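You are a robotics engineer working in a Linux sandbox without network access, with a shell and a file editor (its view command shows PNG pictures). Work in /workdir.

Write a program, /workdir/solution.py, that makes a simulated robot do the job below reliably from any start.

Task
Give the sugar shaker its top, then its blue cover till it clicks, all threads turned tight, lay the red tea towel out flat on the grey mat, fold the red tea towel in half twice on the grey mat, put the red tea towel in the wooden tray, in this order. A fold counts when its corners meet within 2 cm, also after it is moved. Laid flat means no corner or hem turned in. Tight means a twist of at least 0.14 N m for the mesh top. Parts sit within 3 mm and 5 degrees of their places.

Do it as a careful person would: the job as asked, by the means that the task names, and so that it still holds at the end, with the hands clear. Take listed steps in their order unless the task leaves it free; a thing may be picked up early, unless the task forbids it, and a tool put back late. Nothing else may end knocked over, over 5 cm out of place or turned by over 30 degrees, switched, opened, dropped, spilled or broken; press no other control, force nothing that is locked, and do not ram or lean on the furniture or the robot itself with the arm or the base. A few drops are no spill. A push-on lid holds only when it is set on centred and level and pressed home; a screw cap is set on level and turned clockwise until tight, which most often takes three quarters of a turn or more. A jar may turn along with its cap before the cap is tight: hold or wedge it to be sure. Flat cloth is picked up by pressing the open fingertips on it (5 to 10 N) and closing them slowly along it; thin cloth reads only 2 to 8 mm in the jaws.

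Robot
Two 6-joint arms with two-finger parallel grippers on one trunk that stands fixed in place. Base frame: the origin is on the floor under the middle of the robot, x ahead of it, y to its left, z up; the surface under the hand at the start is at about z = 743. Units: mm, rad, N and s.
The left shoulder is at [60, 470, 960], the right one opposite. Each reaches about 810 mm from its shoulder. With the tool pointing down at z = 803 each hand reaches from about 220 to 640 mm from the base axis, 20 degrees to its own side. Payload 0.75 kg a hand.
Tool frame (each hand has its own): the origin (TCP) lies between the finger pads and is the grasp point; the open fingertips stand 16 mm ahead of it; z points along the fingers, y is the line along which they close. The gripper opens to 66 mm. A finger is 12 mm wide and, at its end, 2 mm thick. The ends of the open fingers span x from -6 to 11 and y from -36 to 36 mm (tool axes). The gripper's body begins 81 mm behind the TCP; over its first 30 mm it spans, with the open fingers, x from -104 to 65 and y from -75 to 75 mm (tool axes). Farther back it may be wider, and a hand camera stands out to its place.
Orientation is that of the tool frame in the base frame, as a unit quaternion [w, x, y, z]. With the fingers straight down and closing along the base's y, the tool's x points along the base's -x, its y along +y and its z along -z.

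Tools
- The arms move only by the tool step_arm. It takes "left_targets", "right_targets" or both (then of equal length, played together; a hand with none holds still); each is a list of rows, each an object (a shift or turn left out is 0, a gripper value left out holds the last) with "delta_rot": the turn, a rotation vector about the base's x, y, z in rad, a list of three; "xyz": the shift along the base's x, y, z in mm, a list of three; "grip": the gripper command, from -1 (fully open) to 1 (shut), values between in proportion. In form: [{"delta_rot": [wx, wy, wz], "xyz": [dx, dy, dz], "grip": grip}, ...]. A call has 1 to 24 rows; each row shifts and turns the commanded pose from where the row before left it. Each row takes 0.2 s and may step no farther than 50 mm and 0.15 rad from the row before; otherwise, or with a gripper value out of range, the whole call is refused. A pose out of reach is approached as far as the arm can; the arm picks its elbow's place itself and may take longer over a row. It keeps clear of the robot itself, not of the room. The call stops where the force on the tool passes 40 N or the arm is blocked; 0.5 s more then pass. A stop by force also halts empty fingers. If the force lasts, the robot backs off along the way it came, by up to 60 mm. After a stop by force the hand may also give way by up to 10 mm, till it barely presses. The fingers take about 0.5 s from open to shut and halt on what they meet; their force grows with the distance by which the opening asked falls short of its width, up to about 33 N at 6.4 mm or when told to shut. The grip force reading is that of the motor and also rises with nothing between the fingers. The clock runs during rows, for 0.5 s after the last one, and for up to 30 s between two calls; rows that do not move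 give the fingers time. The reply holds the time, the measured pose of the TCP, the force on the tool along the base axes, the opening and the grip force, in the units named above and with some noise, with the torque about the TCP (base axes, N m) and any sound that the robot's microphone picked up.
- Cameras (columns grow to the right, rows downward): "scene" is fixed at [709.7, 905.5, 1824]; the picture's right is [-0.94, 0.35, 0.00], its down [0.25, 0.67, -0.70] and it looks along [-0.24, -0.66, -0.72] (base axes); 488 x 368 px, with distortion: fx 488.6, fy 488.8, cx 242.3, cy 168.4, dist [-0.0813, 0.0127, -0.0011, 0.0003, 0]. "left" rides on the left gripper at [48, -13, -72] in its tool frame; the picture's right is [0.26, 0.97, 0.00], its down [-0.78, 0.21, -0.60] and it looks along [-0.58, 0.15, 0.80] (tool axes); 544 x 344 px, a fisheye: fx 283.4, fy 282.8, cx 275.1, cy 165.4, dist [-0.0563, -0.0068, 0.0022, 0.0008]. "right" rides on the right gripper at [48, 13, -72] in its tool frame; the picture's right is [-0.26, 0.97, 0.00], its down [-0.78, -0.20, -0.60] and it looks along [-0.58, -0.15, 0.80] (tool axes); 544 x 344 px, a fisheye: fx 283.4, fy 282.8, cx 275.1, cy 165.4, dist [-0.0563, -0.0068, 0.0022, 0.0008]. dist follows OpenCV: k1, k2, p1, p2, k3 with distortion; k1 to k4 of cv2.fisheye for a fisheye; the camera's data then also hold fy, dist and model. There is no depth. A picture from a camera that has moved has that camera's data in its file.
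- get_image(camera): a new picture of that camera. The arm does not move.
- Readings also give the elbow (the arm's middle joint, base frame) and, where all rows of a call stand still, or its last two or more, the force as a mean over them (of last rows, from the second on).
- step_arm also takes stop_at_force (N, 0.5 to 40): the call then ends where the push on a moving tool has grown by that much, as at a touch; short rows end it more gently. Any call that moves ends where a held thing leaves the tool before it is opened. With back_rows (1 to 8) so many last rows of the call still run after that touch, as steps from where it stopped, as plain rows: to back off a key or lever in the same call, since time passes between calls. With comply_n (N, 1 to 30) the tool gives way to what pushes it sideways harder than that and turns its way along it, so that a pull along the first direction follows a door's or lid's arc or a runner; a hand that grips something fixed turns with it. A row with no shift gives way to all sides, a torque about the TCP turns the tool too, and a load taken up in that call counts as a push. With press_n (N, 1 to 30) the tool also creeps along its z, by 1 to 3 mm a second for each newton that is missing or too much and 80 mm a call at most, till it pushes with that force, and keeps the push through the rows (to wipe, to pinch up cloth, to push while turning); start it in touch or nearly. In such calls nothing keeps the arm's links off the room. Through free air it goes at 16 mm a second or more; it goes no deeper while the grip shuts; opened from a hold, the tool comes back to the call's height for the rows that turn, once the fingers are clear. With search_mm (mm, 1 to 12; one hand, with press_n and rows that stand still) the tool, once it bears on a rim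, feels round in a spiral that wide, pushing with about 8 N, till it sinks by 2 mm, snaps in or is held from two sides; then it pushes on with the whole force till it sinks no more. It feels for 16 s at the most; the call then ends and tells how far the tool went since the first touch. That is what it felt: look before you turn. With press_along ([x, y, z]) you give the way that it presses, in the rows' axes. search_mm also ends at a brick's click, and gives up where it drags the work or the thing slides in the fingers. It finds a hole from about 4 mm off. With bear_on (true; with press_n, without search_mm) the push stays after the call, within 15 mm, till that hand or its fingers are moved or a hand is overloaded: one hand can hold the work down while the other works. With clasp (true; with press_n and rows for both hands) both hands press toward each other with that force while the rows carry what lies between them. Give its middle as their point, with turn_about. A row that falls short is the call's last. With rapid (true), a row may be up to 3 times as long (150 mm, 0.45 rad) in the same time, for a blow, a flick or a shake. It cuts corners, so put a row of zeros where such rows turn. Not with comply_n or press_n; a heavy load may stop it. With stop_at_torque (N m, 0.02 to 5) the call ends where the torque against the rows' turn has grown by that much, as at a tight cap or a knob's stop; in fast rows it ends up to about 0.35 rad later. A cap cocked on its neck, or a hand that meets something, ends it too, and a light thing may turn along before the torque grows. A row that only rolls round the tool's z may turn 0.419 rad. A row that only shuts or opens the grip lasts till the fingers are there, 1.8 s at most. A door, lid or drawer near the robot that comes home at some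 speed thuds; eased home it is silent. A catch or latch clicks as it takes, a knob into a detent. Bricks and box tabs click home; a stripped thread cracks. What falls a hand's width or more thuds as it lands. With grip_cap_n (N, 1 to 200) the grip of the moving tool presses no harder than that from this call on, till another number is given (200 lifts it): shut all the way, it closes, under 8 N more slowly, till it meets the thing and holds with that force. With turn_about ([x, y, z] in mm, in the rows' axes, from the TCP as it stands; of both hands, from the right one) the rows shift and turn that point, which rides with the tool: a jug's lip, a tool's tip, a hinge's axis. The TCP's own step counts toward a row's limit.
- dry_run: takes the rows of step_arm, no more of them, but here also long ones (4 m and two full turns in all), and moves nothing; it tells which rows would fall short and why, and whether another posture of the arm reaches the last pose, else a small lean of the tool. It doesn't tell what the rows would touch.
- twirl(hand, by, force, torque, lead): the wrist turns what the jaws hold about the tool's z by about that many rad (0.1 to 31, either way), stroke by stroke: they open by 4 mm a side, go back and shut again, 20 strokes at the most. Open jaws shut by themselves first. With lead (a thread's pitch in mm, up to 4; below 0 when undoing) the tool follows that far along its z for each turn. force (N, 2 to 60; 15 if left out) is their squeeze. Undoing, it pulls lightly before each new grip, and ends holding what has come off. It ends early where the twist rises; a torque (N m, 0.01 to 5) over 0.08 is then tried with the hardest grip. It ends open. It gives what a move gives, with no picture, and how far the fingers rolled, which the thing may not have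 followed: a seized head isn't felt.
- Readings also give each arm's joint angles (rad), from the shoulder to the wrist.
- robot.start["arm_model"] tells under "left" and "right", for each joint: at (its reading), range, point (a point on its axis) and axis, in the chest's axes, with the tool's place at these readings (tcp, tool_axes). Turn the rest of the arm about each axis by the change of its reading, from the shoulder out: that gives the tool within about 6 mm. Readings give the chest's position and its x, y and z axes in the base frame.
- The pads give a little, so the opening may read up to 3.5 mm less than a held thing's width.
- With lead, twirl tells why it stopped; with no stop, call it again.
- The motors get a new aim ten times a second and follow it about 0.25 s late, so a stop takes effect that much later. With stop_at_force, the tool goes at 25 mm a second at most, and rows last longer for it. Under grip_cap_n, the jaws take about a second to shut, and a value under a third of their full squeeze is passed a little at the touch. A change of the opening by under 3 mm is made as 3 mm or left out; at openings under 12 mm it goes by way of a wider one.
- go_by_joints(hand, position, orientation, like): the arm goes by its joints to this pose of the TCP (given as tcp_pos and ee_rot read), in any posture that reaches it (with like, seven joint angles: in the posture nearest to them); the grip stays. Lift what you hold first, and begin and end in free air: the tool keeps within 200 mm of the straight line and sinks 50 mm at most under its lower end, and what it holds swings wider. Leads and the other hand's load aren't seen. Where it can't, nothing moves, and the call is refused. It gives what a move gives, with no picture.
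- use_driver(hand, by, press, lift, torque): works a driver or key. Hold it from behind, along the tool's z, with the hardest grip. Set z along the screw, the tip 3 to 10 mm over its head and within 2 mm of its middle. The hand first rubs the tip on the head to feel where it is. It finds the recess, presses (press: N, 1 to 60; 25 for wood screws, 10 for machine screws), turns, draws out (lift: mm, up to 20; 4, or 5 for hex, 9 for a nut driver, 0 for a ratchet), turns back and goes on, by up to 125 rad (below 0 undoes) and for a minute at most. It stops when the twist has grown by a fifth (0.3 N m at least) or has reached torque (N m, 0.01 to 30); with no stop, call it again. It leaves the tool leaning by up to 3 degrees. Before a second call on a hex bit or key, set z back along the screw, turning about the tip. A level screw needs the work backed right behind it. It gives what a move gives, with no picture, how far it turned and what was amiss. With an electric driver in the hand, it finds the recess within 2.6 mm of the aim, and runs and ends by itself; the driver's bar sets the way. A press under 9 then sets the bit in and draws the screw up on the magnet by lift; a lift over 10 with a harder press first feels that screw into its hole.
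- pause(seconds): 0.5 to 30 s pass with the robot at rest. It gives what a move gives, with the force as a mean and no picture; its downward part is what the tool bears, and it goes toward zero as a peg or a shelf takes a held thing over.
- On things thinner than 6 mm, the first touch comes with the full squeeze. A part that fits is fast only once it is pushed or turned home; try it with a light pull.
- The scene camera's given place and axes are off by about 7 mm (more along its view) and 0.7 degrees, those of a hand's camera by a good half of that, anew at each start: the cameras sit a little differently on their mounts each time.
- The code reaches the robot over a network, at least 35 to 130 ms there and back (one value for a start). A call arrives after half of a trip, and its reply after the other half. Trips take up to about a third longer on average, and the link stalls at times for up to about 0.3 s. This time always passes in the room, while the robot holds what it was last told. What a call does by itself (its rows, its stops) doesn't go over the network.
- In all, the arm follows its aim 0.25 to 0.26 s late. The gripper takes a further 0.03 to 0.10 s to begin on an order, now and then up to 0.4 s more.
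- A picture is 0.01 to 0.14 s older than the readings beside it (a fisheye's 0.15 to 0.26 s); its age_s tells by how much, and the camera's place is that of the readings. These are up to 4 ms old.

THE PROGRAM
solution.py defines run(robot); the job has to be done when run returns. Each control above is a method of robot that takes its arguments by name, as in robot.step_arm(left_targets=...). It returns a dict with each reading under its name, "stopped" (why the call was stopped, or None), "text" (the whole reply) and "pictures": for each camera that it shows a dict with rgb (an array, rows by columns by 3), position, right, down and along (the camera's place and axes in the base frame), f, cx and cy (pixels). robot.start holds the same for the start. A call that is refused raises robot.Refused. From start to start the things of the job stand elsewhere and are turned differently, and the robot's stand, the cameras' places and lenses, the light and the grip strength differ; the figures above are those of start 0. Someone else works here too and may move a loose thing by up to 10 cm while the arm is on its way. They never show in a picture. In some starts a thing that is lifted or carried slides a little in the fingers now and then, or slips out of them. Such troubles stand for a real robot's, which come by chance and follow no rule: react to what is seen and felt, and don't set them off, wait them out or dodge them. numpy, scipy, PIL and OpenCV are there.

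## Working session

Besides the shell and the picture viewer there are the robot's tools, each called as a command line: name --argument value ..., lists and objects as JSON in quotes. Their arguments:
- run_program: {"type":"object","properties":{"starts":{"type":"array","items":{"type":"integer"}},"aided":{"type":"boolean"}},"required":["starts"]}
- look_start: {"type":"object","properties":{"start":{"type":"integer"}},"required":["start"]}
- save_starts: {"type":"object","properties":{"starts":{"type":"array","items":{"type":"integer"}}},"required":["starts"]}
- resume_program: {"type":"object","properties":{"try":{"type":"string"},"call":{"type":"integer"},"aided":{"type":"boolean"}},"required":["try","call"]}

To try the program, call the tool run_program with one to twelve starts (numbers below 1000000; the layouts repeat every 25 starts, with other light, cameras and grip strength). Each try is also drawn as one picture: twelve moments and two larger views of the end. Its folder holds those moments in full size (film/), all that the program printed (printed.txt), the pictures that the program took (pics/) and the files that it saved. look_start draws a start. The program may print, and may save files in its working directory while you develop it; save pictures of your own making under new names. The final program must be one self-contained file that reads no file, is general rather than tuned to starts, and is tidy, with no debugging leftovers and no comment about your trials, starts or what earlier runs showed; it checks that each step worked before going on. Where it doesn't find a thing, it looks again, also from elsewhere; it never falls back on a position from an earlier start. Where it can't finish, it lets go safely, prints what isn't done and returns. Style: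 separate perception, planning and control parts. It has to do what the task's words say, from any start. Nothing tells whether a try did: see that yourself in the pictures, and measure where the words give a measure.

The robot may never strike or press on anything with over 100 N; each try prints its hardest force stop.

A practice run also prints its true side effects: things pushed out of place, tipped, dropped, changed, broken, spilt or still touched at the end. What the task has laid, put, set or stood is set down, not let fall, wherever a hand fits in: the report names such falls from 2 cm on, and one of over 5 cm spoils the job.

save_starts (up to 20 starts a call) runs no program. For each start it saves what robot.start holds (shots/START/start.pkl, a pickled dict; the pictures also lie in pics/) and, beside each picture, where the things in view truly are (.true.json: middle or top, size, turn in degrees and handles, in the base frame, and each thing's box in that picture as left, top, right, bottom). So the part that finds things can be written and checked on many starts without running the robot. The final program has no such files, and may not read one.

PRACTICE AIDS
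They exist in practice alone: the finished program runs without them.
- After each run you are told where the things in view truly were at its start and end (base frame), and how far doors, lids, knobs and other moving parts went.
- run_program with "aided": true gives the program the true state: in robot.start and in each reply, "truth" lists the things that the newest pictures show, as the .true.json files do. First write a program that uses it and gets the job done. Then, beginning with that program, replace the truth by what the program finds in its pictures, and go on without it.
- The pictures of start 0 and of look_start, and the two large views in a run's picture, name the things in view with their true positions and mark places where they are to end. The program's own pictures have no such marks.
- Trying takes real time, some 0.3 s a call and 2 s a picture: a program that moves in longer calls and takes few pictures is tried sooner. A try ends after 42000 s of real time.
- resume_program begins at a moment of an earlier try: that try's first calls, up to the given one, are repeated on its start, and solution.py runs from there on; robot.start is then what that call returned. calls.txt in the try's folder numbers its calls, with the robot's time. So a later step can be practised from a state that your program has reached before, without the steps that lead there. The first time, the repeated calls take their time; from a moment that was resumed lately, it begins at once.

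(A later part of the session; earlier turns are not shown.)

```bash
cd /workdir && cat src/65_shaker.py
```

```text
# ======================================================================================
# Planning: finding and moving the shaker's parts
# ======================================================================================

CARRY_HEIGHT = 30.0


def foot_at(rig, part, point):
    """The place of the part's foot when it stands at this point of the table or the mat."""
    local = carry(inverse(mat_frame(rig.calibration.mat)), at_height(point, 0))
    return at_height(point, part.level + (MAT_Z if np.all(np.abs(local[:2]) < MAT_SIZE / 2 + 10) else TABLE_Z))


def search_targets(rig, parts, hints):
    """Where to look for a part: the hints, what the scene camera suggests, then the rest of the table."""
    yield from hints
    retire(rig, HANDS)
    scene = rig.look("scene")
    for pair in zip(*(spot_part([scene], part, TABLE_AREA)[:2] for part in (TOP if parts[0] is CAN else parts[0], parts[0]))):
        yield from pair
    for x, y in itertools.product((660.0, 420.0), (-300.0, 300.0, -100.0, 100.0, -500.0, 500.0)):
        yield np.array([x, y, TABLE_Z])


def find_part(rig, parts, hints):
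    """Looks for one of the parts; gives which it is and the place of its foot."""
    searched = []
    for target in search_targets(rig, parts, hints):
        if any(length((target - done)[:2]) < 90 for done in searched):
            continue
        for _ in range(2):
            hand = nearest_hand(rig, target)
            if rig.arms[hand].distance(target) > 830:
                break
            searched.append(target)
            retire(rig, [other(hand)])
            rise(rig, [hand], 890.0)
            match = match_parts([look_down(rig, hand, target, 270.0, swing, 0.3) for swing in (-0.25, 0.25)], parts, target)
            if match is None:
                break
            part, target, sure = match
            if sure:
                return part, foot_at(rig, part, target)
    raise Failure(f"the {parts[0].name} was not found")


def measure_part(cameras, part, foot, spread=(4, 4, 1.5)):
    pose, score = fit_part(cameras, part, foot, spread)
    if score < GOOD_FIT:
        raise Failure(f"the {part.name} is not where it was")
    return pose


def grasp_pose(part, foot, axes):
    """The fingers on both sides of a part, their ends its grip depth below its top."""
    axes = axes[:3, :3]
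    pad, lowest = axes @ [min(5.0, 0.5 + 15 * abs(axes[2, 0])), 0.0, 9.0], (axes @ [10.0, 0.0, 15.5])[2]
    return frame(at_height(foot - pad, foot[2] + part.height - part.grip_depth - lowest), axes)


def holds_part(arm):
    return 50.0 < arm.opening < 58.0


def seat_in_hand(rig, hand, part, seat):
    """The place of a held part's foot in the tool's frame, measured anew, and its tilt."""
    if not holds_part(rig.arms[hand]):
        raise Failure(f"the {part.name} slipped out of the fingers")
    camera, tool = rig.look(hand, hide_arms=False), rig.arms[hand].pose
    pose = measure_part([camera], part, carry(tool, seat), (4, 4, 5, 0.04, 0.04))
    return carry(inverse(tool), pose[:3, 3]), np.arccos(pose[2, 2])


def close_on_part(rig, hand, part, foot, axes):
    """Centres the open fingers on the part between them and shuts them; gives its foot in the tool's frame."""
    arm = rig.arms[hand]
    foot = at_height(measure_part([rig.look(hand)], part, foot)[:3, 3], foot[2])
    if pose_gap(arm.pose, grasp_pose(part, foot, axes))[0] > 2.0:
        rig.settle({hand: grasp_pose(part, foot, axes)}, tolerance=2.0, speed=50.0)
    seat = carry(inverse(arm.pose), foot) * [1, 0, 1]
    rig.hold_still([hand], [SHUT, None])
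    if not holds_part(arm):
        raise Failure(f"the fingers missed the {part.name}")
    return seat


def grip_part(rig, hand, part, foot, axes, roll=0.0):
    """Takes hold of a part after close looks; gives the place of its foot in the tool's frame."""
    back = -axes[:3, 2]
    clear = part.grip_depth / back[2]
    rig.move({hand: shifted(grasp_pose(part, foot, axes), (clear + 70) * back)}, grip=OPEN, speed=240.0)
    if roll:
        rig.roll(hand, roll)
        axes = axes[:3, :3] @ turn(roll * UP)
    rig.move({hand: shifted(grasp_pose(part, foot, axes), (clear + 14) * back)}, speed=120.0, rest=3)
    foot = at_height(measure_part([rig.look(hand)], part, foot)[:3, 3], foot[2])
    pose = grasp_pose(part, foot, axes)
    rig.settle({hand: shifted(pose, (clear + 8) * back)}, speed=60.0)
    rig.move({hand: pose}, speed=60.0, rest=2)
    if pose_gap(rig.arms[hand].pose, pose)[0] > 7:
        raise Failure(f"the fingers did not get round the {part.name}")
    return close_on_part(rig, hand, part, foot, axes)


def holding(axes, seat, foot):
    """The pose with these axes that brings a held part's foot to a place."""
    return frame(foot - axes[:3, :3] @ seat, axes[:3, :3])


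def carry_part(rig, hand, part, route, **options):
    rig.move({hand: route}, **options)
    if not holds_part(rig.arms[hand]):
        raise Failure(f"the {part.name} slipped out of the fingers")


def release_part(rig, hand, part):
    arm = rig.arms[hand]
    rig.hold_still([hand], [OPEN])
    back = -arm.pose[:3, 2]
    rig.move({hand: shifted(arm.pose, (part.grip_depth / back[2] + 20) * back)}, speed=100.0, rest=2)


def set_down(rig, hand, part, seat, foot):
    axes = rig.arms[hand].pose
    rig.move({hand: holding(axes, seat, foot + 8 * UP)}, speed=80.0, rest=1)
    rig.move({hand: holding(axes, seat, foot - 1.5 * UP)}, speed=40.0, rest=2)
    release_part(rig, hand, part)


def carrying_route(rig, arm, part, foot, goal):
    """Three places, round what lies beside the mat, and the tool's axes at them, with the least lean that reaches them all."""
    near, far = sorted((foot, goal), key=lambda place: place[0])
    mat = rig.calibration.mat
    corner = np.array([min(far[0], mat[0] + 160), mat[1] + SIDE[arm.hand] * 205, max(near[2], far[2])])
    if (far[1] - corner[1]) * (near[1] - corner[1]) > 0:
        corner = (near + far) / 2
    for lean in np.arange(0.0, 1.15, 0.05):
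        ends = [arm.bearing(near) + SIDE[arm.hand] * 0.7 * (lean > 0.5), arm.bearing(far)]
        route = [(place, tool_pose(np.zeros(3), azimuth, lean))
                 for place, azimuth in zip((near, corner, far), np.linspace(*ends, 3))]
        if all(arm.reaches(shifted(grasp_pose(part, *station), z * UP)) for station in route for z in (0, 45)):
            return route if near is foot else route[::-1]
    raise Failure(f"the {part.name} is out of reach")


def move_part(rig, part, foot, goal):
    """Carries a part low over the table and sets it down."""
    hand = nearest_hand(rig, max((foot, goal), key=lambda place: abs(place[1])))
    arm = rig.arms[hand]
    retire(rig, [other(hand)])
    rise(rig, [hand], 890.0)
    first, *route = carrying_route(rig, arm, part, foot, goal)
    seat = grip_part(rig, hand, part, *first)
    carry_part(rig, hand, part, shifted(arm.pose, CARRY_HEIGHT * UP), speed=100.0)
    carry_part(rig, hand, part, [holding(axes, seat, place + CARRY_HEIGHT * UP) for place, axes in route], speed=150.0, rest=3)
    set_down(rig, hand, part, seat_in_hand(rig, hand, part, seat)[0], goal)


def put_back(rig):
    """Lowers what a hand still holds onto whatever is under it, lets go and lifts the hands."""
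    for arm in sorted(rig.arms.values(), key=lambda arm: (holds_part(arm), -arm.pose[2, 2])):
        if holds_part(arm) and not holds_part(rig.arms[other(arm.hand)]):
            for _ in range(3):
                before = arm.position[2]
                rig.hold_still([arm.hand], [None] * 12, press_n=5.0, press_along=[0.0, 0.0, -1.0])
                if before - arm.position[2] < 4:
                    break
            rig.move({arm.hand: arm.pose})
        if arm.opening < FULL_OPENING - 3:
            rig.hold_still([arm.hand], [OPEN])
        if arm.position[2] < 890:
            rig.move({arm.hand: shifted(arm.pose, -60 * arm.pose[:3, 2])}, speed=100.0)
    rise(rig, HANDS, 900.0)


def persist(rig, step, tries, recover=put_back):
    """Runs a step until it works; the step is told how many tries have failed."""
    for count in range(tries):
        try:
            return step(count)
        except Failure as failure:
            print("Setback:", failure)
            recover(rig)
            if count == tries - 1:
                raise


def fetch_part(rig, parts, goal, hints=()):
    """Finds one of the parts and stands it at the goal; gives which it is, its foot and where it was found."""
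    found, hints = [], list(hints)

    def step(count):
        if count:
            hints[:0] = [arm.position for arm in rig.arms.values() if abs(arm.position[1]) < 560] + found[-1:]
        part, foot = find_part(rig, parts, hints)
        found.append(foot)
        if length((foot - goal)[:2]) > 12:
            move_part(rig, part, foot, foot_at(rig, part, goal))
            foot = foot_at(rig, part, goal)
        return part, foot, found[0]

    return persist(rig, step, 4)


# ======================================================================================
# Planning: assembling the shaker
# ======================================================================================

WOUND_BACK = -2.75
TIGHT_TORQUE = 0.3
SCREWING_LIFT = 48.0
DRIFT_PER_NEWTON = 0.38


def work_place(rig):
    """A place on the mat that both hands reach from straight above."""
    return np.array([rig.calibration.mat[0] - MAT_SIZE[0] / 2 + 55, 0.0, MAT_Z])


def staging_place(rig, hand):
    mat = rig.calibration.mat
    return np.array([work_place(rig)[0] + 50, np.clip(SIDE[hand] * 150, mat[1] - 195, mat[1] + 195), MAT_Z])


def upright(arm, point):
    return tool_pose(np.zeros(3), arm.bearing(point))


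def return_part(rig, hand, part, seat, foot):
    """Takes a part that is held over the shaker back to where it stood."""
    arm = rig.arms[hand]
    if holds_part(arm):
        high = MAT_Z + COVER_ON_TOP.level + 40
        rig.move({hand: [holding(arm.pose, seat, at_height(place, high)) for place in (carry(arm.pose, seat), foot)]
                  + [holding(arm.pose, seat, foot + CARRY_HEIGHT * UP)]}, speed=150.0)


def set_on(rig, hand, part, foot, base, base_foot, roll=0.0):
    """Takes a part from straight above and sets it centred on the base part; gives its foot in the tool's frame."""
    arm = rig.arms[hand]
    seat = grip_part(rig, hand, part, foot, upright(arm, foot), roll)
    axes, mouth = arm.pose, base_foot + base.height * UP
    sideways = axes[:3, 1] * np.sign(axes[:3, 1] @ (foot - mouth))
    try:
        carry_part(rig, hand, part, holding(axes, seat, at_height(foot, mouth[2] + 30)), speed=150.0)
        cameras = []
        for side in (1, -1):
            carry_part(rig, hand, part, holding(axes, seat, mouth + 35 * UP + 68 * side * sideways - 8 * axes[:3, 0]),
                       speed=150.0, rest=3)
            cameras.append(rig.look(hand))
            cameras[-1].mask(carry(arm.pose, seat) + [32 * level_direction(angle) + z * UP for angle in np.arange(0, 6.2, 0.4)
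                                                      for z in (-3, part.height + 3)])
        mouth = measure_part(cameras, base, base_foot, (8, 8, 1.5))[:3, 3] + base.height * UP
        carry_part(rig, hand, part, holding(axes, seat, mouth + 25 * UP), speed=120.0, rest=3)
        seat, tilt = seat_in_hand(rig, hand, part, seat)
        if tilt > 0.14 or length(seat[:2]) > 5:
            raise Failure(f"the {part.name} slid in the fingers")
    except Failure:
        return_part(rig, hand, part, seat, foot)
        raise
    rig.settle({hand: holding(axes, seat, mouth + 8 * UP)}, tolerance=1.0, speed=60.0)
    rig.move({hand: holding(axes, seat, mouth - 4 * UP)}, speed=30.0)
    return seat


def steady_can(rig, helper, axis):
    """Takes the lifted can from the side; gives the poses by which the hand can leave again."""
    grip = frame(at_height(axis, MAT_Z + SCREWING_LIFT + 36), facing(helper, np.zeros(3), 1.5)[:3, :3])
    grip = shifted(grip, -4 * grip[:3, 2])
    ready = shifted(grip, -85 * grip[:3, 2])
    away = shifted(ready, [0, SIDE[helper] * 60, 110])
    rig.move({helper: [away, ready]}, grip=OPEN, speed=240.0)
    rig.settle({helper: shifted(grip, -50 * grip[:3, 2])}, tolerance=2.0, speed=100.0)
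    rig.move({helper: grip}, speed=80.0)
    rig.hold_still([helper], [SHUT, None])
    return [ready, away]


def screwing_stroke(rig, hand, seat):
    """Takes a new hold of the top and turns it; gives its foot in the tool's frame and whether it is tight."""
    arm = rig.arms[hand]
    foot, place = carry(arm.pose, seat), arm.position
    rig.hold_still([hand], [OPEN])
    rig.roll(hand, WOUND_BACK - arm.joints[5])
    rig.move({hand: frame(place, arm.pose[:3, :3])}, speed=50.0, rest=2)
    foot = measure_part([rig.look(hand, hide_arms=False)], TOP, foot, (3, 3, 5, 0.04, 0.04))[:3, 3]
    rig.settle({hand: grasp_pose(TOP, foot, upright(arm, foot)[:3, :3] @ turn(WOUND_BACK * UP))}, tolerance=2.0, speed=50.0)
    seat = carry(inverse(arm.pose), foot) * [1, 0, 1]
    rig.hold_still([hand], [SHUT, None])
    if not holds_part(arm):
        raise Failure("the fingers missed the mesh top")
    rig.roll(hand, -2 * WOUND_BACK, 0.15, stop_at_torque=TIGHT_TORQUE / 2)
    for _ in range(40):
        if arm.moment[2] > TIGHT_TORQUE or arm.joints[5] > -WOUND_BACK - 0.1:
            break
        rig.roll(hand, 0.03)
    return seat, arm.moment[2] > TIGHT_TORQUE


def screw_on_top(rig, base, foot, hints):
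    """Starts the top on the standing can, lifts both, and turns it tight while the other hand holds the can."""
    hand, helper = "right", "left"
    arm, staging = rig.arms[hand], staging_place(rig, hand)
    if base is CAN:
        seat = set_on(rig, hand, TOP, fetch_part(rig, [TOP], staging, hints)[1], CAN, foot, WOUND_BACK)
    else:
        retire(rig, [helper])
        seat = grip_part(rig, hand, TOP, foot, upright(arm, foot), WOUND_BACK)
    rig.hold_still([hand], [None] * 3, press_n=6.0)
    rig.roll(hand, -2 * WOUND_BACK, 0.25, press_n=6.0)
    carry_part(rig, hand, TOP, shifted(arm.pose, SCREWING_LIFT * UP), speed=80.0, rest=2)
    way_out = steady_can(rig, helper, carry(arm.pose, seat))
    caught, tight = holds_part(rig.arms[helper]), False
    for _ in range(3 * caught):
        seat, tight = screwing_stroke(rig, hand, seat)
        if tight:
            break
    rig.hold_still([helper], [OPEN])
    rig.move({helper: way_out})
    if not caught:
        return_part(rig, hand, TOP, seat, staging)
    if not tight:
        raise Failure("the mesh top did not screw tight")
    foot = foot_at(rig, TOP_ON_CAN, foot)
    set_down(rig, hand, TOP, seat_in_hand(rig, hand, TOP, seat)[0], foot)
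    pose = measure_part([rig.look(hand)], TOP, foot, (4, 4, 5, 0.04, 0.04))
    if pose[2, 3] > foot[2] + 4.5:
        raise Failure("the mesh top does not sit down on the can")
    return foot_at(rig, TOP_ON_CAN, pose[:3, 3])


def press_till_click(rig, hand, foot):
    """Presses the cover's middle with two fingertips, harder and harder, till it is heard to click."""
    arm, face = rig.arms[hand], foot + COVER.height * UP
    axes, outward = upright(arm, face), level_direction(arm.bearing(face))
    rig.settle({hand: tip_pose(face + 12 * UP, axes)}, grip=grip_for(30.0), speed=80.0)
    rig.move({hand: tip_pose(face - UP, axes)}, speed=40.0)
    for force in (10.0, 15.0, 20.0, 25.0, 30.0):
        rows = [{"xyz": (-DRIFT_PER_NEWTON * 5.0 / 2 * outward).tolist()}] * 2 + [{"xyz": [0.0, 0.0, 0.0]}] * 3
        rig.send({hand: rows}, press_n=force)
        if rig.sounds:
            break
    rig.move({hand: arm.pose})
    rig.move({hand: shifted(arm.pose, 25 * UP)}, speed=80.0)
    rig.hold_still([hand], [OPEN])


def click_on_cover(rig, base, foot):
    hand = "left"
    arm = rig.arms[hand]
    if base is TOP_ON_CAN:
        cover = fetch_part(rig, [COVER], staging_place(rig, hand))[1]
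        rig.sounds.clear()
        seat = set_on(rig, hand, COVER, cover, TOP, foot)
    else:
        retire(rig, [other(hand)])
        rig.sounds.clear()
        seat = grip_part(rig, hand, COVER._replace(grip_depth=22.0), foot, upright(arm, foot), 1.2)
    rig.hold_still([hand], [None] * 4, press_n=8.0)
    foot = foot_at(rig, COVER_ON_TOP, carry(arm.pose, seat))
    rig.move({hand: arm.pose})
    release_part(rig, hand, COVER)
    if not rig.sounds:
        foot = measure_part([rig.look(hand)], COVER, foot + UP, (4, 4, 5, 0.04, 0.04))[:3, 3]
        press_till_click(rig, hand, foot)
    if not rig.sounds:
        raise Failure("the blue cover did not click")
    return foot_at(rig, COVER_ON_TOP, foot)


def assemble_shaker(rig):
    """Assembles the shaker on the mat and stands it where its can was found."""
    place = work_place(rig)
    _, can, home = fetch_part(rig, [CAN], place)

    def shaker(parts, foot, count):
        """Its uppermost part and that part's foot; after a setback it is looked for and brought back."""
        return fetch_part(rig, parts, place, [place])[:2] if count else (parts[0], foot)

    try:
        top = persist(rig, lambda count: screw_on_top(rig, *shaker([CAN, TOP_ON_CAN], can, count),
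                                                      [staging_place(rig, "right")] * (count > 0) + [home]), 4)
        persist(rig, lambda count: click_on_cover(rig, *shaker([TOP_ON_CAN, COVER_ON_TOP], top, count)), 4)
    finally:
        fetch_part(rig, [COVER_ON_TOP, TOP_ON_CAN, CAN], home, [place])
```

```bash
cd /workdir && cat dev/lib.py dev/sh2.py dev/tops.py dev/cz.py dev/z.py dev/g.sh; ls runs; ls runs/009_start1 runs/009_start1/film; grep -E "SURVEY|FAIL|^\[[0-9]+ [0-9]+s\] <" runs/009_start*/log.txt | cut -c1-330
```

```text
import glob,os
_src=''.join(open(f).read() for f in sorted(glob.glob('/workdir/src/[0-8]*.py')))
exec(compile(_src,'lib','exec'))
import pickle,json,time,sys
from mont import mont
np.set_printoptions(precision=2,suppress=True,linewidth=200)
def bgr(a): return np.clip(a[...,::-1],0,255).astype(np.uint8).copy()
def looks(run):
    L=pickle.load(open(f'/workdir/runs/{run}/looks.pkl','rb'))
    for l in L:
        c=Camera.__new__(Camera); c.__dict__.update(l['cam']); c.rgb=c.rgb.astype(np.float32); c.clear=c.clear.astype(np.float32); l['cam']=c
        l['T']={t['name']:t for t in l['truth'] or []}
        if 'red tea towel' in l['T'] and 'grey mat' in l['T']:
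            m=l['T']['grey mat']; true=frame(m['top'],turn(np.radians(m['yaw']+90)*UP)); l['to_cal']=mat_frame(l['mat'])@inverse(true)
            l['corners']=carry(l['to_cal'],np.array(l['T']['red tea towel']['own_corners']))
    return L
def label(im,t):
    cv2.putText(im,t,(4,14),0,0.5,(0,0,0),3); cv2.putText(im,t,(4,14),0,0.5,(0,255,255),1); return im
from lib import *
# sh2.py cols scale run:idx,idx ... 
ims=[]
for a in sys.argv[3:]:
    run,sel=a.split(':'); L=looks(run); idx=[]
    for t in sel.split(','):
        if t.lstrip('-').isdigit(): idx.append(int(t)%len(L))
        elif '..' in t: idx+=list(range(int(t.split('..')[0]),min(int(t.split('..')[1])+1,len(L))))
        else: idx+=[i for i,l in enumerate(L) if l['tag']==t]
    for i in idx:
        l=L[i]; im=bgr(l['cam'].rgb)
        if 'corners' in l:
            for k,u in enumerate(l['cam'].project(l['corners'])):
                if abs(u).max()<2000: cv2.circle(im,tuple(u.round().astype(int)),2,(0,255,0),-1); cv2.putText(im,str(k),tuple(u.round().astype(int)+3),0,0.4,(0,255,0),1)
        ims.append(label(im,f"{run[-7:]} {i} {l['name']} {l['tag']} {l['opening'].get(l['name'],'')}"))
mont(ims,'/workdir/view/a.png',int(sys.argv[1]),float(sys.argv[2]))
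from lib import *
# tops.py cols mm_per_px run:k,k  (k-th survey)
def top(L,i,step):
    m=L[i]['mat']; g=Grid((m[0]-210,m[0]+190,m[1]-270,m[1]+270),step)
    a,va=g.view(L[i]['cam'],746); b,vb=g.view(L[i+1]['cam'],746)
    w=((g.xy[...,1]>m[1])&va)|~vb; im=bgr(np.where(w[...,None],a,b)*1.15)
    if 'corners' in L[i]:
        for k,u in enumerate(g.cell(L[i]['corners'])): cv2.circle(im,tuple(u.round().astype(int)),2,(0,255,0),-1); cv2.putText(im,str(k),tuple(u.round().astype(int)+3),0,0.45,(0,255,0),1)
    return im
if __name__=='__main__':
  ims=[]
  for a in sys.argv[3:]:
    pat,_,sel=a.partition(':')
    for p in sorted(glob.glob('/workdir/runs/'+pat+'*'),key=lambda p:int(p.split('start')[-1])):
        run=p.split('/')[-1]; L=looks(run); idx=[i for i,l in enumerate(L) if l['tag']=='survey' and l['name']=='left']
        for k in (map(int,sel.split(',')) if sel else range(len(idx))):
            if -len(idx)<=k<len(idx): ims.append(label(top(L,idx[k],float(sys.argv[2])),f'{run} s{k}'))
  mont(ims,'/workdir/view/a.png',int(sys.argv[1]),1.0)
from lib import *
# cz.py run:k ... : zoom on the four true corners in the k-th survey (raw crops from the better camera)
ims=[]
for a in sys.argv[1:]:
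    run,sel=a.split(':'); L=looks(run); idx=[i for i,l in enumerate(L) if l['tag']=='survey' and l['name']=='left']
    for k in map(int,sel.split(',')):
        i=idx[k]
        for j,c in enumerate(L[i]['corners']):
            l=L[i] if c[1]>L[i]['mat'][1] else L[i+1]
            g=Grid((c[0]-60,c[0]+60,c[1]-60,c[1]+60),0.5); im=bgr(g.view(l['cam'],746)[0]*1.15); cv2.circle(im,(120,120),2,(0,255,0),-1)
            ims.append(label(im,f"{run[-6:]} s{k} c{j} z{c[2]-743:.0f}"))
mont(ims,'/workdir/view/a.png',8 if len(ims)>4 else 4,0.85)
from lib import *
# z.py cols  run:idx:x0,y0,w,h:scale | run:idx:top:x0,x1,y0,y1:z
ims=[]
for a in sys.argv[2:]:
    p=a.split(':'); L=looks(p[0]); l=L[int(p[1])]
    if p[2]=='top':
        g=Grid(list(map(float,p[3].split(','))),0.6); im=bgr(g.view(l['cam'],float(p[4]))[0])
        for k,u in enumerate(g.cell(l['corners']) if 'corners' in l else []): cv2.circle(im,tuple(u.round().astype(int)),3,(0,255,0),-1); cv2.putText(im,str(k),tuple(u.round().astype(int)+3),0,0.5,(0,255,0),1)
    else:
        x,y,w,h=map(int,p[2].split(',')); im=cv2.resize(bgr(l['cam'].rgb*1.3)[y:y+h,x:x+w],None,fx=float(p[3]),fy=float(p[3]),interpolation=cv2.INTER_CUBIC)
    ims.append(label(im,a))
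mont(ims,'/workdir/view/a.png',int(sys.argv[1]),1.0)
#!/bin/bash
# g.sh run pattern
cd /workdir; grep -E "${2:->>|closed|capped|Error|STOP|reach|FAIL}" runs/$1/log.txt | sed 's/np.float64//g; s/array//g; s/\.0\b//g' | cut -c1-${3:-260}
003_start0
004_start0
004_start1
004_start2
005_start12
005_start13
005_start3
005_start4
005_start5
005_start6
006_start0
006_start2
007_start0
007_start1
007_start2
007_start3
007_start4
007_start5
008_start0
008_start1
008_start2
008_start3
008_start4
008_start5
008_start6
008_start7
009_start0
009_start1
009_start2
009_start3
009_start4
009_start5
009_start6
009_start7
010_start1
011_start1
012_start1
013_start1
014_start1
015_start1
016_start1
017_start1
018_start1
019_start1
020_start1
021_start1
022_start1
023_start1
023_start2
023_start3
024_start1
025_start1
025_start2
026_start1
027_start1
028_start1
028_start13
029_start1
030_start1
031_start1
032_start0
032_start13
032_start19
033_start0
033_start13
033_start19
034_start1
034_start13
034_start2
034_start3
034_start4
034_start5
034_start6
034_start7
runs/009_start1:
cal.pkl
calls.txt
film
film.png
log.txt
looks.pkl
pics
printed.txt
solution.py

runs/009_start1/film:
00_0s.png
01_16s.png
02_32s.png
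03_53s.png
04_70s.png
05_82s.png
06_99s.png
07_123s.png
08_145s.png
09_171s.png
10_213s.png
11_246s.png
runs/009_start0/log.txt:[37 53s] < pinch left aim [412. 266. 745.] lean 0.00 l:w2.0 tip[412.9 265.  745.3]
runs/009_start0/log.txt:[46 71s] < sheet_heading 63 from [-165.4  147.6  110.8] [39.1 50.8 39. ]
runs/009_start0/log.txt:[58 86s] < catch_lowest_corner span 358 l:w2.0 tip[ 391.    -0.2 1307.8] r:w2.0 tip[361.8  54.8 975.2] d [[228.0, 43.0, 249.0, 365.0], [125.0, 304.0, 97.0, 35.0]]
runs/009_start0/log.txt:[69 102s] < sheet_heading 105 from [ 158.2 -158.3 -103. ] [81.7 76.7 49.9]
runs/009_start0/log.txt:[75 108s] < catch_lowest_corner span 456 l:w2.0 tip[322.8   4.7 879.4] r:w2.0 tip[ 389.5    0.3 1311.1] d [[152.0, 20.0, 289.0, 410.0], [391.0, 457.0, 181.0, 33.0]]
runs/009_start0/log.txt:[79 119s] < lay_diagonal 
runs/009_start0/log.txt:[82 122s] SURVEY 66680.0 [233.6 449.7] 127.3 hems 0  own [[546, 56, 744], [321, 157, 744], [522, -159, 744], [342, -291, 752]] top 778.0 open 0.53
runs/009_start0/log.txt:[95 148s] < pinch right aim [ 362. -232.  745.] lean 0.00 r:w4.3 tip[ 364.2 -229.9  745.5]
runs/009_start0/log.txt:[103 164s] < sheet_heading 54 from [ 144.4 -147.6 -101.3] [52.2 35.9 40.6]
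runs/009_start0/log.txt:[109 171s] < catch_lowest_corner span 432 l:w2.0 tip[382.6  60.4 905.2] r:w2.7 tip[ 391.7    0.4 1307. ] d [[127.0, 33.0, 298.0, 386.0], [357.0, 433.0, 132.0, 45.0]]
runs/009_start0/log.txt:[120 187s] < sheet_heading 111 from [-161.   137.1  103. ] [42.6 21.3  7.6]
runs/009_start0/log.txt:[126 194s] < catch_lowest_corner span 438 l:w2.0 tip[ 390.    -1.6 1307.3] r:w1.6 tip[453.   20.7 897.1] d [[237.0, 26.0, 344.0, 445.0], [185.0, 402.0, 111.0, 31.0]]
runs/009_start0/log.txt:[130 204s] < lay_diagonal 
runs/009_start0/log.txt:[133 207s] SURVEY 66760.0 [236.6 440.7] 117.1 hems 1  own [[534, 12, 744], [299, 164, 757], [520, -121, 744], [340, -277, 744]] top 778.0 open 0.56
runs/009_start0/log.txt:[140 219s] < pinch left aim [331.4 130.2 745. ] lean 0.00 l:w4.3 tip[332.8 127.8 745.8]
runs/009_start0/log.txt:[147 234s] < pinch right aim [515.4 -99.8 745. ] lean 0.00 l:w4.3 tip[332.7 127.8 745.8] r:w1.6 tip[523.4 -98.7 745.6]
runs/009_start0/log.txt:[152 245s] < lay_flat 
runs/009_start0/log.txt:[155 250s] SURVEY 43788.0 [403.3 178.3] 107.8 hems 0  own [[423, 79, 745], [540, 106, 783], [478, 118, 749], [283, -88, 745]] top 798.0 open 0.33
runs/009_start0/log.txt:[168 277s] < pinch left aim [540.  76. 745.] lean 0.40 l:w3.1 tip[544.4  67.3 749.8]
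runs/009_start0/log.txt:[176 292s] < sheet_heading 141 from [-148.5  159.6  102.8] [84.3 31.5 55.3]
runs/009_start0/log.txt:[182 300s] < catch_lowest_corner span 393 l:w2.7 tip[ 391.3   -0.2 1308.2] r:w2.0 tip[323.1 -18.6 942.9] d [[181.0, 33.0, 315.0, 396.0], [217.0, 364.0, 132.0, 24.0]]
runs/009_start0/log.txt:[193 315s] < sheet_heading 174 from [ 147.1 -151.7 -101.1] [18.7 24.7 51.2]
runs/009_start0/log.txt:[199 323s] < catch_lowest_corner span 440 l:w1.6 tip[327.2  14.7 895.2] r:w2.0 tip[ 391.4   -0.7 1310.5] d [[91.0, 27.0, 253.0, 398.0], [370.0, 440.0, 176.0, 23.0]]
runs/009_start0/log.txt:[203 332s] < lay_diagonal 
runs/009_start0/log.txt:[206 336s] SURVEY 68276.0 [245.1 465.9] 137.1 hems 0  own [[543, 55, 745], [329, 175, 751], [506, -149, 744], [323, -293, 744]] top 774.0 open 0.59
runs/009_start1/log.txt:[37 48s] < pinch left aim [386. 376. 745.] lean 0.00 l:w4.4 tip[387.2 377.  745. ]
runs/009_start1/log.txt:[46 65s] < sheet_heading 123 from [-167.7  148.3  100.2] [63.4 33.4 31.6]
runs/009_start1/log.txt:[52 72s] < catch_lowest_corner span 303 l:w4.0 tip[ 390.4    1.1 1308.1] r:w2.0 tip[ 407.2   41.7 1027.5] d [[128.0, 45.0, 255.0, 315.0], [194.0, 301.0, 59.0, 36.0]]
runs/009_start1/log.txt:[63 87s] < sheet_heading 114 from [ 157.9 -137.6 -100.4] [33.6 48.  28.6]
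runs/009_start1/log.txt:[69 94s] < catch_lowest_corner span 406 l:w2.0 tip[453.  -18.2 929.6] r:w2.0 tip[ 390.1   -0.3 1309.6] d [[82.0, 26.0, 217.0, 361.0], [344.0, 410.0, 175.0, 32.0]]
runs/009_start1/log.txt:[73 104s] < lay_diagonal 
runs/009_start1/log.txt:[76 108s] SURVEY 68772.0 [443.6 251.5] 131.2 hems 3  own [[544, 124, 744], [324, 266, 744], [480, -64, 745], [325, -178, 744]] top 777.0 open 0.58
runs/009_start1/log.txt:[83 123s] < pinch left aim [521.5 120.  745. ] lean 0.00 l:w3.6 tip[522.7 116.2 745.3]
runs/009_start1/log.txt:[92 137s] < pinch right aim [ 311.5 -134.   745. ] lean 0.00 l:w3.6 tip[522.8 116.2 745.2] r:w4.8 tip[ 314.2 -132.8  747.3]
runs/009_start1/log.txt:[96 148s] < lay_flat 
runs/009_start1/log.txt:[99 153s] SURVEY 104056.0 [279.7 430. ] 38.8 hems 5  own [[551, 211, 744], [274, 217, 744], [317, -161, 747], [548, -119, 744]] top 777.0 open 0.8
runs/009_start1/log.txt:[107 171s] < pinch left aim [284.  192.7 745. ] lean 0.00 l:w3.2 tip[285.5 190.3 745.5]
runs/009_start1/log.txt:[114 188s] < pinch FAILED the fingers closed beside the towel
runs/009_start1/log.txt:[114 188s] FAIL the fingers closed beside the towel
runs/009_start1/log.txt:[119 197s] SURVEY 105080.0 [277.5 433.9] 33.4 hems 5  own [[535, 219, 744], [258, 208, 743], [301, -163, 744], [548, -114, 745]] top 775.0 open 0.81
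runs/009_start1/log.txt:[126 213s] < pinch left aim [274.  184.8 745. ] lean 0.00 l:w4.0 tip[275.8 183.5 745.8]
runs/009_start1/log.txt:[135 232s] < pinch right aim [ 314.  -137.2  745. ] lean 0.00 l:w4.0 tip[275.8 183.5 745.8] r:w3.6 tip[ 314.3 -135.3  746.5]
runs/009_start1/log.txt:[139 243s] < lay_flat 
runs/009_start1/log.txt:[142 246s] SURVEY 118628.0 [437.  294.6] 24.4 hems 8  own [[579, 237, 747], [314, 237, 744], [288, -159, 744], [569, -173, 755]] top 757.0 open 0.97
runs/009_start2/log.txt:[37 53s] < pinch left aim [408. 276. 745.] lean 0.00 l:w4.1 tip[409.7 275.6 745.5]
runs/009_start2/log.txt:[46 71s] < sheet_heading 135 from [-172.8  145.2   99.7] [47.8 16.3 42.1]
runs/009_start2/log.txt:[52 78s] < catch_lowest_corner span 349 l:w1.7 tip[ 391.1   -2.  1306.7] r:w2.0 tip[435.7  54.1 986.7] d [[249.0, 80.0, 241.0, 352.0], [112.0, 269.0, 101.0, 25.0]]
runs/009_start2/log.txt:[63 94s] < sheet_heading 117 from [ 157.9 -136.4  -98.5] [39.4 57.1 32.9]
runs/009_start2/log.txt:[69 101s] < catch_lowest_corner span 424 l:w1.7 tip[464.8 -13.8 911.5] r:w2.0 tip[ 390.3    0.2 1311.3] d [[153.0, 20.0, 181.0, 387.0], [328.0, 425.0, 228.0, 21.0]]
runs/009_start2/log.txt:[73 111s] < lay_diagonal 
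runs/009_start2/log.txt:[76 114s] SURVEY 67816.0 [448.5 255.5] 113.9 hems 6  own [[469, 54, 752], [332, 145, 744], [529, -154, 746], [284, -287, 744]] top 780.0 open 0.58
runs/009_start2/log.txt:[83 127s] < pinch left aim [307.1 132.6 745. ] lean 0.00 l:w3.5 tip[308.4 130.8 748.1]
runs/009_start2/log.txt:[91 143s] < pinch right aim [ 465.1 -147.4  745. ] lean 0.00 l:w2.9 tip[308.4 130.9 748.1] r:w2.6 tip[ 465.9 -146.4  745.2]
runs/009_start2/log.txt:[95 153s] < lay_flat 
runs/009_start2/log.txt:[98 156s] SURVEY 108112.0 [288.5 421.2] 37.2 hems 4  own [[312, 141, 744], [559, 90, 745], [588, -257, 744], [343, -253, 744]] top 765.0 open 0.87
runs/009_start2/log.txt:[107 175s] < pinch left aim [320.  114.3 745. ] lean 0.00 l:w3.5 tip[320.7 111.5 746.2]
runs/009_start2/log.txt:[114 190s] < pinch right aim [ 344.  -225.7  745. ] lean 0.00 l:w3.5 tip[320.7 111.6 746.2] r:w1.7 tip[ 345.9 -224.4  745.4]
runs/009_start2/log.txt:[115 194s] < lay_flat FAILED the towel slipped out of the fingers
runs/009_start2/log.txt:[115 194s] FAIL the towel slipped out of the fingers
runs/009_start2/log.txt:[120 202s] SURVEY 71508.0 [441.1 234.1] 101.3 hems 0  own [[505, 260, 741], [566, 206, 741], [524, -94, 744], [417, 168, 744]] top 809.0 open 0.41
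runs/009_start2/log.txt:[133 228s] < pinch left aim [508. 268. 745.] lean 0.00 l:w3.8 tip[508.7 264.1 741.5]
runs/009_start2/log.txt:[141 243s] < sheet_heading 6 from [-156.9  154.5  103.7] [23.8 38.  60.5]
runs/009_start2/log.txt:[147 251s] < catch_lowest_corner span 381 l:w3.5 tip[ 391.5    0.2 1309.6] r:w1.7 tip[359.   35.2 950.8] d [[9.0, 164.0, 385.0, 302.0], [355.0, 211.0, 27.0, 90.0]]
runs/009_start2/log.txt:[158 266s] < sheet_heading 57 from [ 163.6 -147.2  -98.1] [65.2 47.4 41.8]
runs/009_start2/log.txt:[164 273s] < catch_lowest_corner span 410 l:w2.0 tip[404.2 -26.7 921.6] r:w1.7 tip[ 391.9    0.4 1307.2] d [[38.0, 59.0, 370.0, 256.0], [415.0, 366.0, 26.0, 141.0]]
runs/009_start2/log.txt:[168 282s] < lay_diagonal 
runs/009_start2/log.txt:[171 285s] SURVEY 59752.0 [211.2 442.3] 128.1 hems 0  own [[308, 171, 747], [479, 50, 744], [347, -262, 754], [454, -135, 750]] top 780.0 open 0.49
runs/009_start3/log.txt:[38 51s] < pinch left aim [406. 262. 745.] lean 0.00 l:w2.7 tip[407.3 260.1 745.4]
runs/009_start3/log.txt:[47 68s] < sheet_heading 75 from [-162.1  144.9   96.2] [32.  45.5 12.4]
runs/009_start3/log.txt:[53 74s] < catch_lowest_corner span 386 l:w2.4 tip[ 390.3   -1.4 1308.7] r:w1.8 tip[437.5  31.5 947.3] d [[236.0, 39.0, 346.0, 445.0], [135.0, 336.0, 80.0, 79.0]]
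runs/009_start3/log.txt:[64 90s] < sheet_heading 132 from [-150.2  -85.4] [42.2 27.2]
runs/009_start3/log.txt:[70 98s] < catch_lowest_corner span 372 l:w1.5 tip[331.3  54.3 962.6] r:w1.8 tip[ 391.4   -1.  1310.6] d [[163.0, 24.0, 151.0, 291.0], [263.0, 381.0, 237.0, 74.0]]
runs/009_start3/log.txt:[81 113s] < sheet_heading 162 from [-170.3  143.5  101.9] [30.7 27.  45.3]
runs/009_start3/log.txt:[87 120s] < catch_lowest_corner span 429 l:w1.5 tip[ 391.2   -1.7 1306.3] r:w1.5 tip[448.2  17.1 904.2] d [[244.0, 22.0, 331.0, 438.0], [166.0, 389.0, 109.0, 32.0]]
runs/009_start3/log.txt:[91 129s] < lay_diagonal 
runs/009_start3/log.txt:[94 132s] SURVEY 61748.0 [450.1 227.6] 127.2 hems 0  own [[523, -23, 744], [316, 167, 751], [484, -158, 766], [310, -278, 744]] top 777.0 open 0.5
runs/009_start3/log.txt:[110 156s] < pinch right aim [326. 142. 745.] lean 0.40 r:w11.4 tip[332.  148.5 747.6]
runs/009_start3/log.txt:[118 171s] < sheet_heading 15 from [ 149.1 -152.4  -98.7] [59.1 25.7 62.5]
runs/009_start3/log.txt:[124 178s] < catch_lowest_corner span 461 l:w1.8 tip[345.3  17.8 872.1] r:w2.4 tip[ 391.2    0.8 1310.1] d [[247.0, 439.0, 105.0, 36.0], [205.0, 12.0, 380.0, 471.0]]
runs/009_start3/log.txt:[135 193s] < sheet_heading 45 from [156.8  84.1] [55.9 38.8]
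runs/009_start3/log.txt:[145 208s] < catch_lowest_corner FAILED the hanging towel's lowest corner was missed
runs/009_start3/log.txt:[145 208s] FAIL the hanging towel's lowest corner was missed
runs/009_start3/log.txt:[150 218s] SURVEY 26864.0 [200.8 188.1] 64.3 hems 0  own [[406, 40, 750], [365, -65, 758], [447, -21, 755], [475, 19, 766]] top 826.0 open 0.15
runs/009_start3/log.txt:[164 244s] < pinch left aim [338.  40. 745.] lean 0.00 l:w4.5 tip[340.7  35.5 748.5]
runs/009_start3/log.txt:[172 259s] < sheet_heading 87 from [-149.   137.9  103.4] [73.4 63.9 28.6]
runs/009_start3/log.txt:[178 266s] < catch_lowest_corner span 236 l:w3.9 tip[ 390.    -0.1 1311.7] r:w1.5 tip[ 443.9   -9.1 1104.3] d [[238.0, 207.0, 86.0, 118.0], [47.0, 43.0, 132.0, 140.0]]
runs/009_start3/log.txt:[189 282s] < sheet_heading 66 from [ 161.6 -140.4  -99.7] [69.5 44.  26.9]
runs/009_start3/log.txt:[195 292s] < catch_lowest_corner span 418 l:w2.1 tip[446.8 -13.6 914.8] r:w1.5 tip[ 390.2   -0.9 1308.2] d [[370.0, 255.0, 37.0, 89.0], [41.0, 162.0, 420.0, 368.0]]
runs/009_start3/log.txt:[199 302s] < lay_diagonal 
runs/009_start3/log.txt:[202 305s] SURVEY 64996.0 [245.6 438. ] 129.0 hems 0  own [[370, -259, 744], [420, -163, 744], [312, 160, 781], [537, 50, 750]] top 781.0 open 0.55
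runs/009_start3/log.txt:[215 325s] < pinch FAILED the fingers closed beside the towel
runs/009_start3/log.txt:[215 325s] FAIL the fingers closed beside the towel
runs/009_start3/log.txt:[221 340s] SURVEY 66472.0 [254.  436.2] 134.3 hems 0  own [[370, -259, 744], [420, -163, 744], [297, 160, 758], [537, 50, 751]] top 777.0 open 0.56
runs/009_start4/log.txt:[38 54s] < pinch left aim [398. 260. 745.] lean 0.00 l:w3.5 tip[398.5 259.7 744.3]
runs/009_start4/log.txt:[47 71s] < sheet_heading 108 from [-163.8  154.3  101. ] [91.9 54.4  4.5]
runs/009_start4/log.txt:[53 78s] < catch_lowest_corner span 412 l:w2.9 tip[ 389.2   -1.  1308.9] r:w2.0 tip[350.7  36.8 918.8] d [[221.0, 35.0, 339.0, 416.0], [204.0, 395.0, 143.0, 29.0]]
runs/009_start4/log.txt:[64 94s] < sheet_heading 117 from [ 162.6 -133.8 -101.5] [34.6 39.7 31.6]
runs/009_start4/log.txt:[70 100s] < catch_lowest_corner span 408 l:w1.8 tip[466.8 -40.8 929.9] r:w1.8 tip[ 389.4   -0.2 1310.9] d [[137.0, 30.0, 165.0, 375.0], [315.0, 415.0, 232.0, 25.0]]
runs/009_start4/log.txt:[74 110s] < lay_diagonal 
runs/009_start4/log.txt:[77 113s] SURVEY 67224.0 [253.9 457.3] 143.4 hems 3  own [[541, 22, 756], [323, 166, 744], [525, -117, 745], [309, -292, 758]] top 777.0 open 0.56
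runs/009_start4/log.txt:[87 132s] < pinch left aim [515.2   3.5 745. ] lean 0.30 l:w2.9 tip[520.2  -3.1 747.9]
runs/009_start4/log.txt:[95 154s] < pinch right aim [ 349.2 -254.5  745. ] lean 0.00 l:w2.9 tip[520.2  -3.1 747.9] r:w6.2 tip[ 351.5 -252.7  745.3]
runs/009_start4/log.txt:[99 165s] < lay_flat 
runs/009_start4/log.txt:[102 168s] SURVEY 102020.0 [291.1 411.3] 49.7 hems 3  own [[549, 110, 744], [266, 122, 744], [339, -284, 744], [530, -242, 745]] top 777.0 open 0.84
runs/009_start4/log.txt:[110 186s] < pinch left aim [275.9  95.  745. ] lean 0.00 l:w3.1 tip[277.1  91.7 745.9]
runs/009_start4/log.txt:[117 197s] < pinch right aim [ 343.9 -237.   745. ] lean 0.00 l:w3.3 tip[277.2  91.4 745.9] r:w2.2 tip[ 345.  -237.4  744.8]
runs/009_start4/log.txt:[121 208s] < lay_flat 
runs/009_start4/log.txt:[124 210s] SURVEY 116548.0 [428.8 290.1] 24.4 hems 5  own [[571, 127, 744], [293, 145, 744], [262, -246, 744], [523, -263, 744]] top 753.0 open 0.97
runs/009_start4/log.txt:[131 227s] < pinch left aim [298.  115.6 745. ] lean 0.00 l:w3.5 tip[298.7 112.5 746. ]
runs/009_start4/log.txt:[138 238s] < pinch right aim [ 290.  -224.4  745. ] lean 0.00 l:w3.5 tip[298.8 111.9 745.9] r:w2.2 tip[ 290.5 -222.9  744.7]
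runs/009_start4/log.txt:[142 249s] < lay_flat 
runs/009_start4/log.txt:[145 252s] SURVEY 115888.0 [426.1 291.3] 25.0 hems 7  own [[582, 124, 744], [305, 140, 744], [268, -249, 744], [524, -266, 744]] top 757.0 open 0.96
runs/009_start5/log.txt:[37 49s] < pinch left aim [406. 258. 745.] lean 0.00 l:w2.9 tip[407.1 257.8 742. ]
runs/009_start5/log.txt:[45 64s] < sheet_heading 171 from [-152.7  157.1  101.5] [44.7 24.5 57. ]
runs/009_start5/log.txt:[51 72s] < catch_lowest_corner span 435 l:w2.6 tip[ 391.1    1.3 1310.8] r:w2.0 tip[330.5  14.5 897.8] d [[172.0, 24.0, 370.0, 441.0], [267.0, 435.0, 144.0, 27.0]]
runs/009_start5/log.txt:[62 87s] < sheet_heading 123 from [ 149.4 -136.8  -99.5] [28.6 55.2 44.9]
runs/009_start5/log.txt:[72 104s] < catch_lowest_corner FAILED the hanging towel's lowest corner was missed
runs/009_start5/log.txt:[72 104s] FAIL the hanging towel's lowest corner was missed
runs/009_start5/log.txt:[77 114s] SURVEY 27868.0 [316.8 148. ] 75.2 hems 0  own [[417, -46, 744], [382, 95, 744], [420, -82, 749], [338, -128, 744]] top 804.0 open 0.2
runs/009_start5/log.txt:[93 142s] < pinch right aim [402.  94. 745.] lean 0.80 r:w22.0 tip[408.4 106.3 787.5]
runs/009_start5/log.txt:[94 146s] FAIL the towel slipped out of the fingers
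runs/009_start5/log.txt:[99 156s] SURVEY 27868.0 [310.7 148. ] 77.9 hems 0  own [[417, -46, 744], [382, 95, 744], [420, -82, 749], [338, -128, 744]] top 803.0 open 0.2
runs/009_start5/log.txt:[115 184s] < pinch FAILED the fingers closed beside the towel
runs/009_start5/log.txt:[115 184s] FAIL the fingers closed beside the towel
runs/009_start5/log.txt:[120 194s] SURVEY 27860.0 [308.1 147.7] 78.9 hems 0  own [[417, -46, 744], [382, 95, 744], [420, -82, 749], [338, -128, 744]] top 802.0 open 0.2
runs/009_start5/log.txt:[136 221s] < pinch right aim [400.  92. 745.] lean 0.75 r:w22.0 tip[416.6 106.5 799.3]
runs/009_start5/log.txt:[137 226s] FAIL the towel slipped out of the fingers
runs/009_start5/log.txt:[142 235s] SURVEY 27676.0 [305.1 148.5] 77.0 hems 0  own [[417, -46, 744], [382, 96, 744], [420, -82, 749], [338, -128, 744]] top 802.0 open 0.2
runs/009_start6/log.txt:[37 54s] < pinch left aim [404. 260. 745.] lean 0.00 l:w3.8 tip[405.4 259.7 743.1]
runs/009_start6/log.txt:[45 70s] < sheet_heading 144 from [-156.2  158.3   98.3] [55.5 28.2 59.8]
runs/009_start6/log.txt:[51 77s] < catch_lowest_corner span 440 l:w2.9 tip[ 389.7   -1.8 1308.5] r:w1.9 tip[324.1  18.9 895.6] d [[164.0, 39.0, 374.0, 447.0], [267.0, 427.0, 135.0, 31.0]]
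runs/009_start6/log.txt:[62 92s] < sheet_heading 123 from [ 150.8 -138.9 -100.2] [34.9 60.8 52.6]
runs/009_start6/log.txt:[69 102s] < catch_lowest_corner span 425 l:w1.6 tip[368.3  45.4 910.7] r:w1.9 tip[ 390.     0.2 1310.6] d [[94.0, 30.0, 181.0, 381.0], [329.0, 420.0, 237.0, 29.0]]
runs/009_start6/log.txt:[73 112s] < lay_diagonal 
runs/009_start6/log.txt:[76 115s] SURVEY 66724.0 [226.9 456.2] 109.4 hems 0  own [[500, 38, 749], [306, 162, 744], [500, -151, 762], [309, -295, 744]] top 777.0 open 0.54
runs/009_start6/log.txt:[89 136s] < pinch right aim [298. 142. 745.] lean 0.60 r:w21.8 tip[300.9 145.8 751. ]
runs/009_start6/log.txt:[97 151s] < sheet_heading 12 from [ 158.  -136.7 -100.1] [32.3 32.8 43.5]
runs/009_start6/log.txt:[103 159s] < catch_lowest_corner span 447 l:w1.9 tip[434.4  35.9 888.8] r:w2.2 tip[ 389.6    0.9 1311.4] d [[277.0, 421.0, 59.0, 28.0], [181.0, 31.0, 389.0, 452.0]]
runs/009_start6/log.txt:[114 174s] < sheet_heading 120 from [-156.2  136.7  100. ] [47.5 21.9 25.5]
runs/009_start6/log.txt:[120 181s] < catch_lowest_corner span 430 l:w1.9 tip[ 390.3    0.2 1308. ] r:w3.8 tip[451.8 -14.9 906.5] d [[334.0, 428.0, 241.0, 23.0], [156.0, 30.0, 176.0, 391.0]]
runs/009_start6/log.txt:[124 190s] < lay_diagonal 
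runs/009_start6/log.txt:[127 194s] SURVEY 72800.0 [417.7 285.3] 147.2 hems 4  own [[451, -189, 744], [345, -285, 744], [549, 27, 744], [301, 166, 745]] top 773.0 open 0.62
runs/009_start6/log.txt:[134 204s] < pinch left aim [523.    9.3 745. ] lean 0.30 l:w2.6 tip[529.4   3.2 748. ]
runs/009_start6/log.txt:[142 222s] < pinch right aim [ 337.  -248.7  745. ] lean 0.00 l:w2.6 tip[530.    2.  747.9] r:w7.7 tip[ 339.1 -245.6  746.7]
runs/009_start6/log.txt:[143 226s] < lay_flat FAILED the towel slipped out of the fingers
runs/009_start6/log.txt:[143 226s] FAIL the towel slipped out of the fingers
runs/009_start6/log.txt:[148 234s] SURVEY 28708.0 [286.6 173.9] 88.4 hems 0  own [[379, -83, 744], [401, -8, 744], [395, 184, 743], [361, 73, 744]] top 817.0 open 0.26
runs/009_start6/log.txt:[163 262s] < pinch left aim [346. -70. 745.] lean 0.15 l:w4.5 tip[350.8 -70.  748.8]
runs/009_start6/log.txt:[171 277s] < sheet_heading 51 from [-150.9  149.6   99.1] [40.1 87.7 71.9]
runs/009_start6/log.txt:[177 285s] < catch_lowest_corner span 443 l:w2.6 tip[ 390.8    1.7 1310. ] r:w1.0 tip[340.6   3.5 889.1] d [[151.0, 88.0, 418.0, 447.0], [332.0, 365.0, 84.0, 26.0]]
runs/009_start6/log.txt:[188 301s] < sheet_heading 168 from [ 159.4 -149.3 -100. ] [13.2 42.9 55.6]
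runs/009_start6/log.txt:[194 308s] < catch_lowest_corner span 449 l:w1.9 tip[390.   -9.2 880.8] r:w1.0 tip[ 391.    -0.7 1309.7] d [[108.0, 25.0, 169.0, 417.0], [357.0, 453.0, 261.0, 19.0]]
runs/009_start6/log.txt:[198 318s] < lay_diagonal 
runs/009_start6/log.txt:[201 321s] SURVEY 66112.0 [255.4 436.1] 131.2 hems 3  own [[512, 41, 746], [342, 149, 753], [550, -107, 749], [327, -278, 747]] top 781.0 open 0.57
runs/009_start7/log.txt:[38 52s] < pinch left aim [408. 264. 745.] lean 0.00 l:w4.8 tip[409.3 263.2 742.3]
runs/009_start7/log.txt:[46 67s] < sheet_heading 171 from [-155.3  153.9   97.7] [44.4 23.6 65.8]
runs/009_start7/log.txt:[52 75s] < catch_lowest_corner span 428 l:w4.5 tip[ 390.8    1.1 1310.5] r:w1.8 tip[342.   12.6 902.1] d [[123.0, 33.0, 376.0, 435.0], [334.0, 425.0, 102.0, 27.0]]
runs/009_start7/log.txt:[63 90s] < sheet_heading 108 from [ 157.7 -140.5  -99. ] [52.8 53.3 35.7]
runs/009_start7/log.txt:[69 97s] < catch_lowest_corner span 444 l:w1.8 tip[452.4 -14.7 891.3] r:w1.8 tip[ 390.8   -0.4 1309.6] d [[129.0, 36.0, 180.0, 408.0], [346.0, 445.0, 243.0, 26.0]]
runs/009_start7/log.txt:[73 107s] < lay_diagonal 
runs/009_start7/log.txt:[76 111s] SURVEY 62464.0 [229.  451.9] 111.7 hems 0  own [[444, 46, 744], [295, 178, 744], [527, -114, 746], [306, -280, 755]] top 779.0 open 0.52
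runs/009_start7/log.txt:[84 123s] FAIL the towel offers no hold within reach
runs/009_start7/log.txt:[89 133s] SURVEY 62216.0 [229.2 453.7] 112.2 hems 0  own [[444, 46, 744], [295, 178, 744], [527, -114, 746], [306, -280, 755]] top 779.0 open 0.52
runs/009_start7/log.txt:[97 146s] FAIL the towel offers no hold within reach
runs/009_start7/log.txt:[102 155s] SURVEY 62296.0 [229.2 453.7] 112.6 hems 0  own [[444, 46, 744], [295, 178, 744], [527, -114, 746], [306, -280, 755]] top 779.0 open 0.52
runs/009_start7/log.txt:[110 168s] FAIL the towel offers no hold within reach
runs/009_start7/log.txt:[115 178s] SURVEY 62336.0 [229.2 453.7] 111.8 hems 0  own [[444, 46, 744], [295, 178, 744], [527, -114, 746], [306, -280, 755]] top 779.0 open 0.52
```

```bash
cd /workdir/dev && python3 tops.py 5 1.6 009_start1 009_start4 009_start2:0,1 009_start0:0,1 009_start6:0,1 009_start7:0
```

```text
(no output)
```

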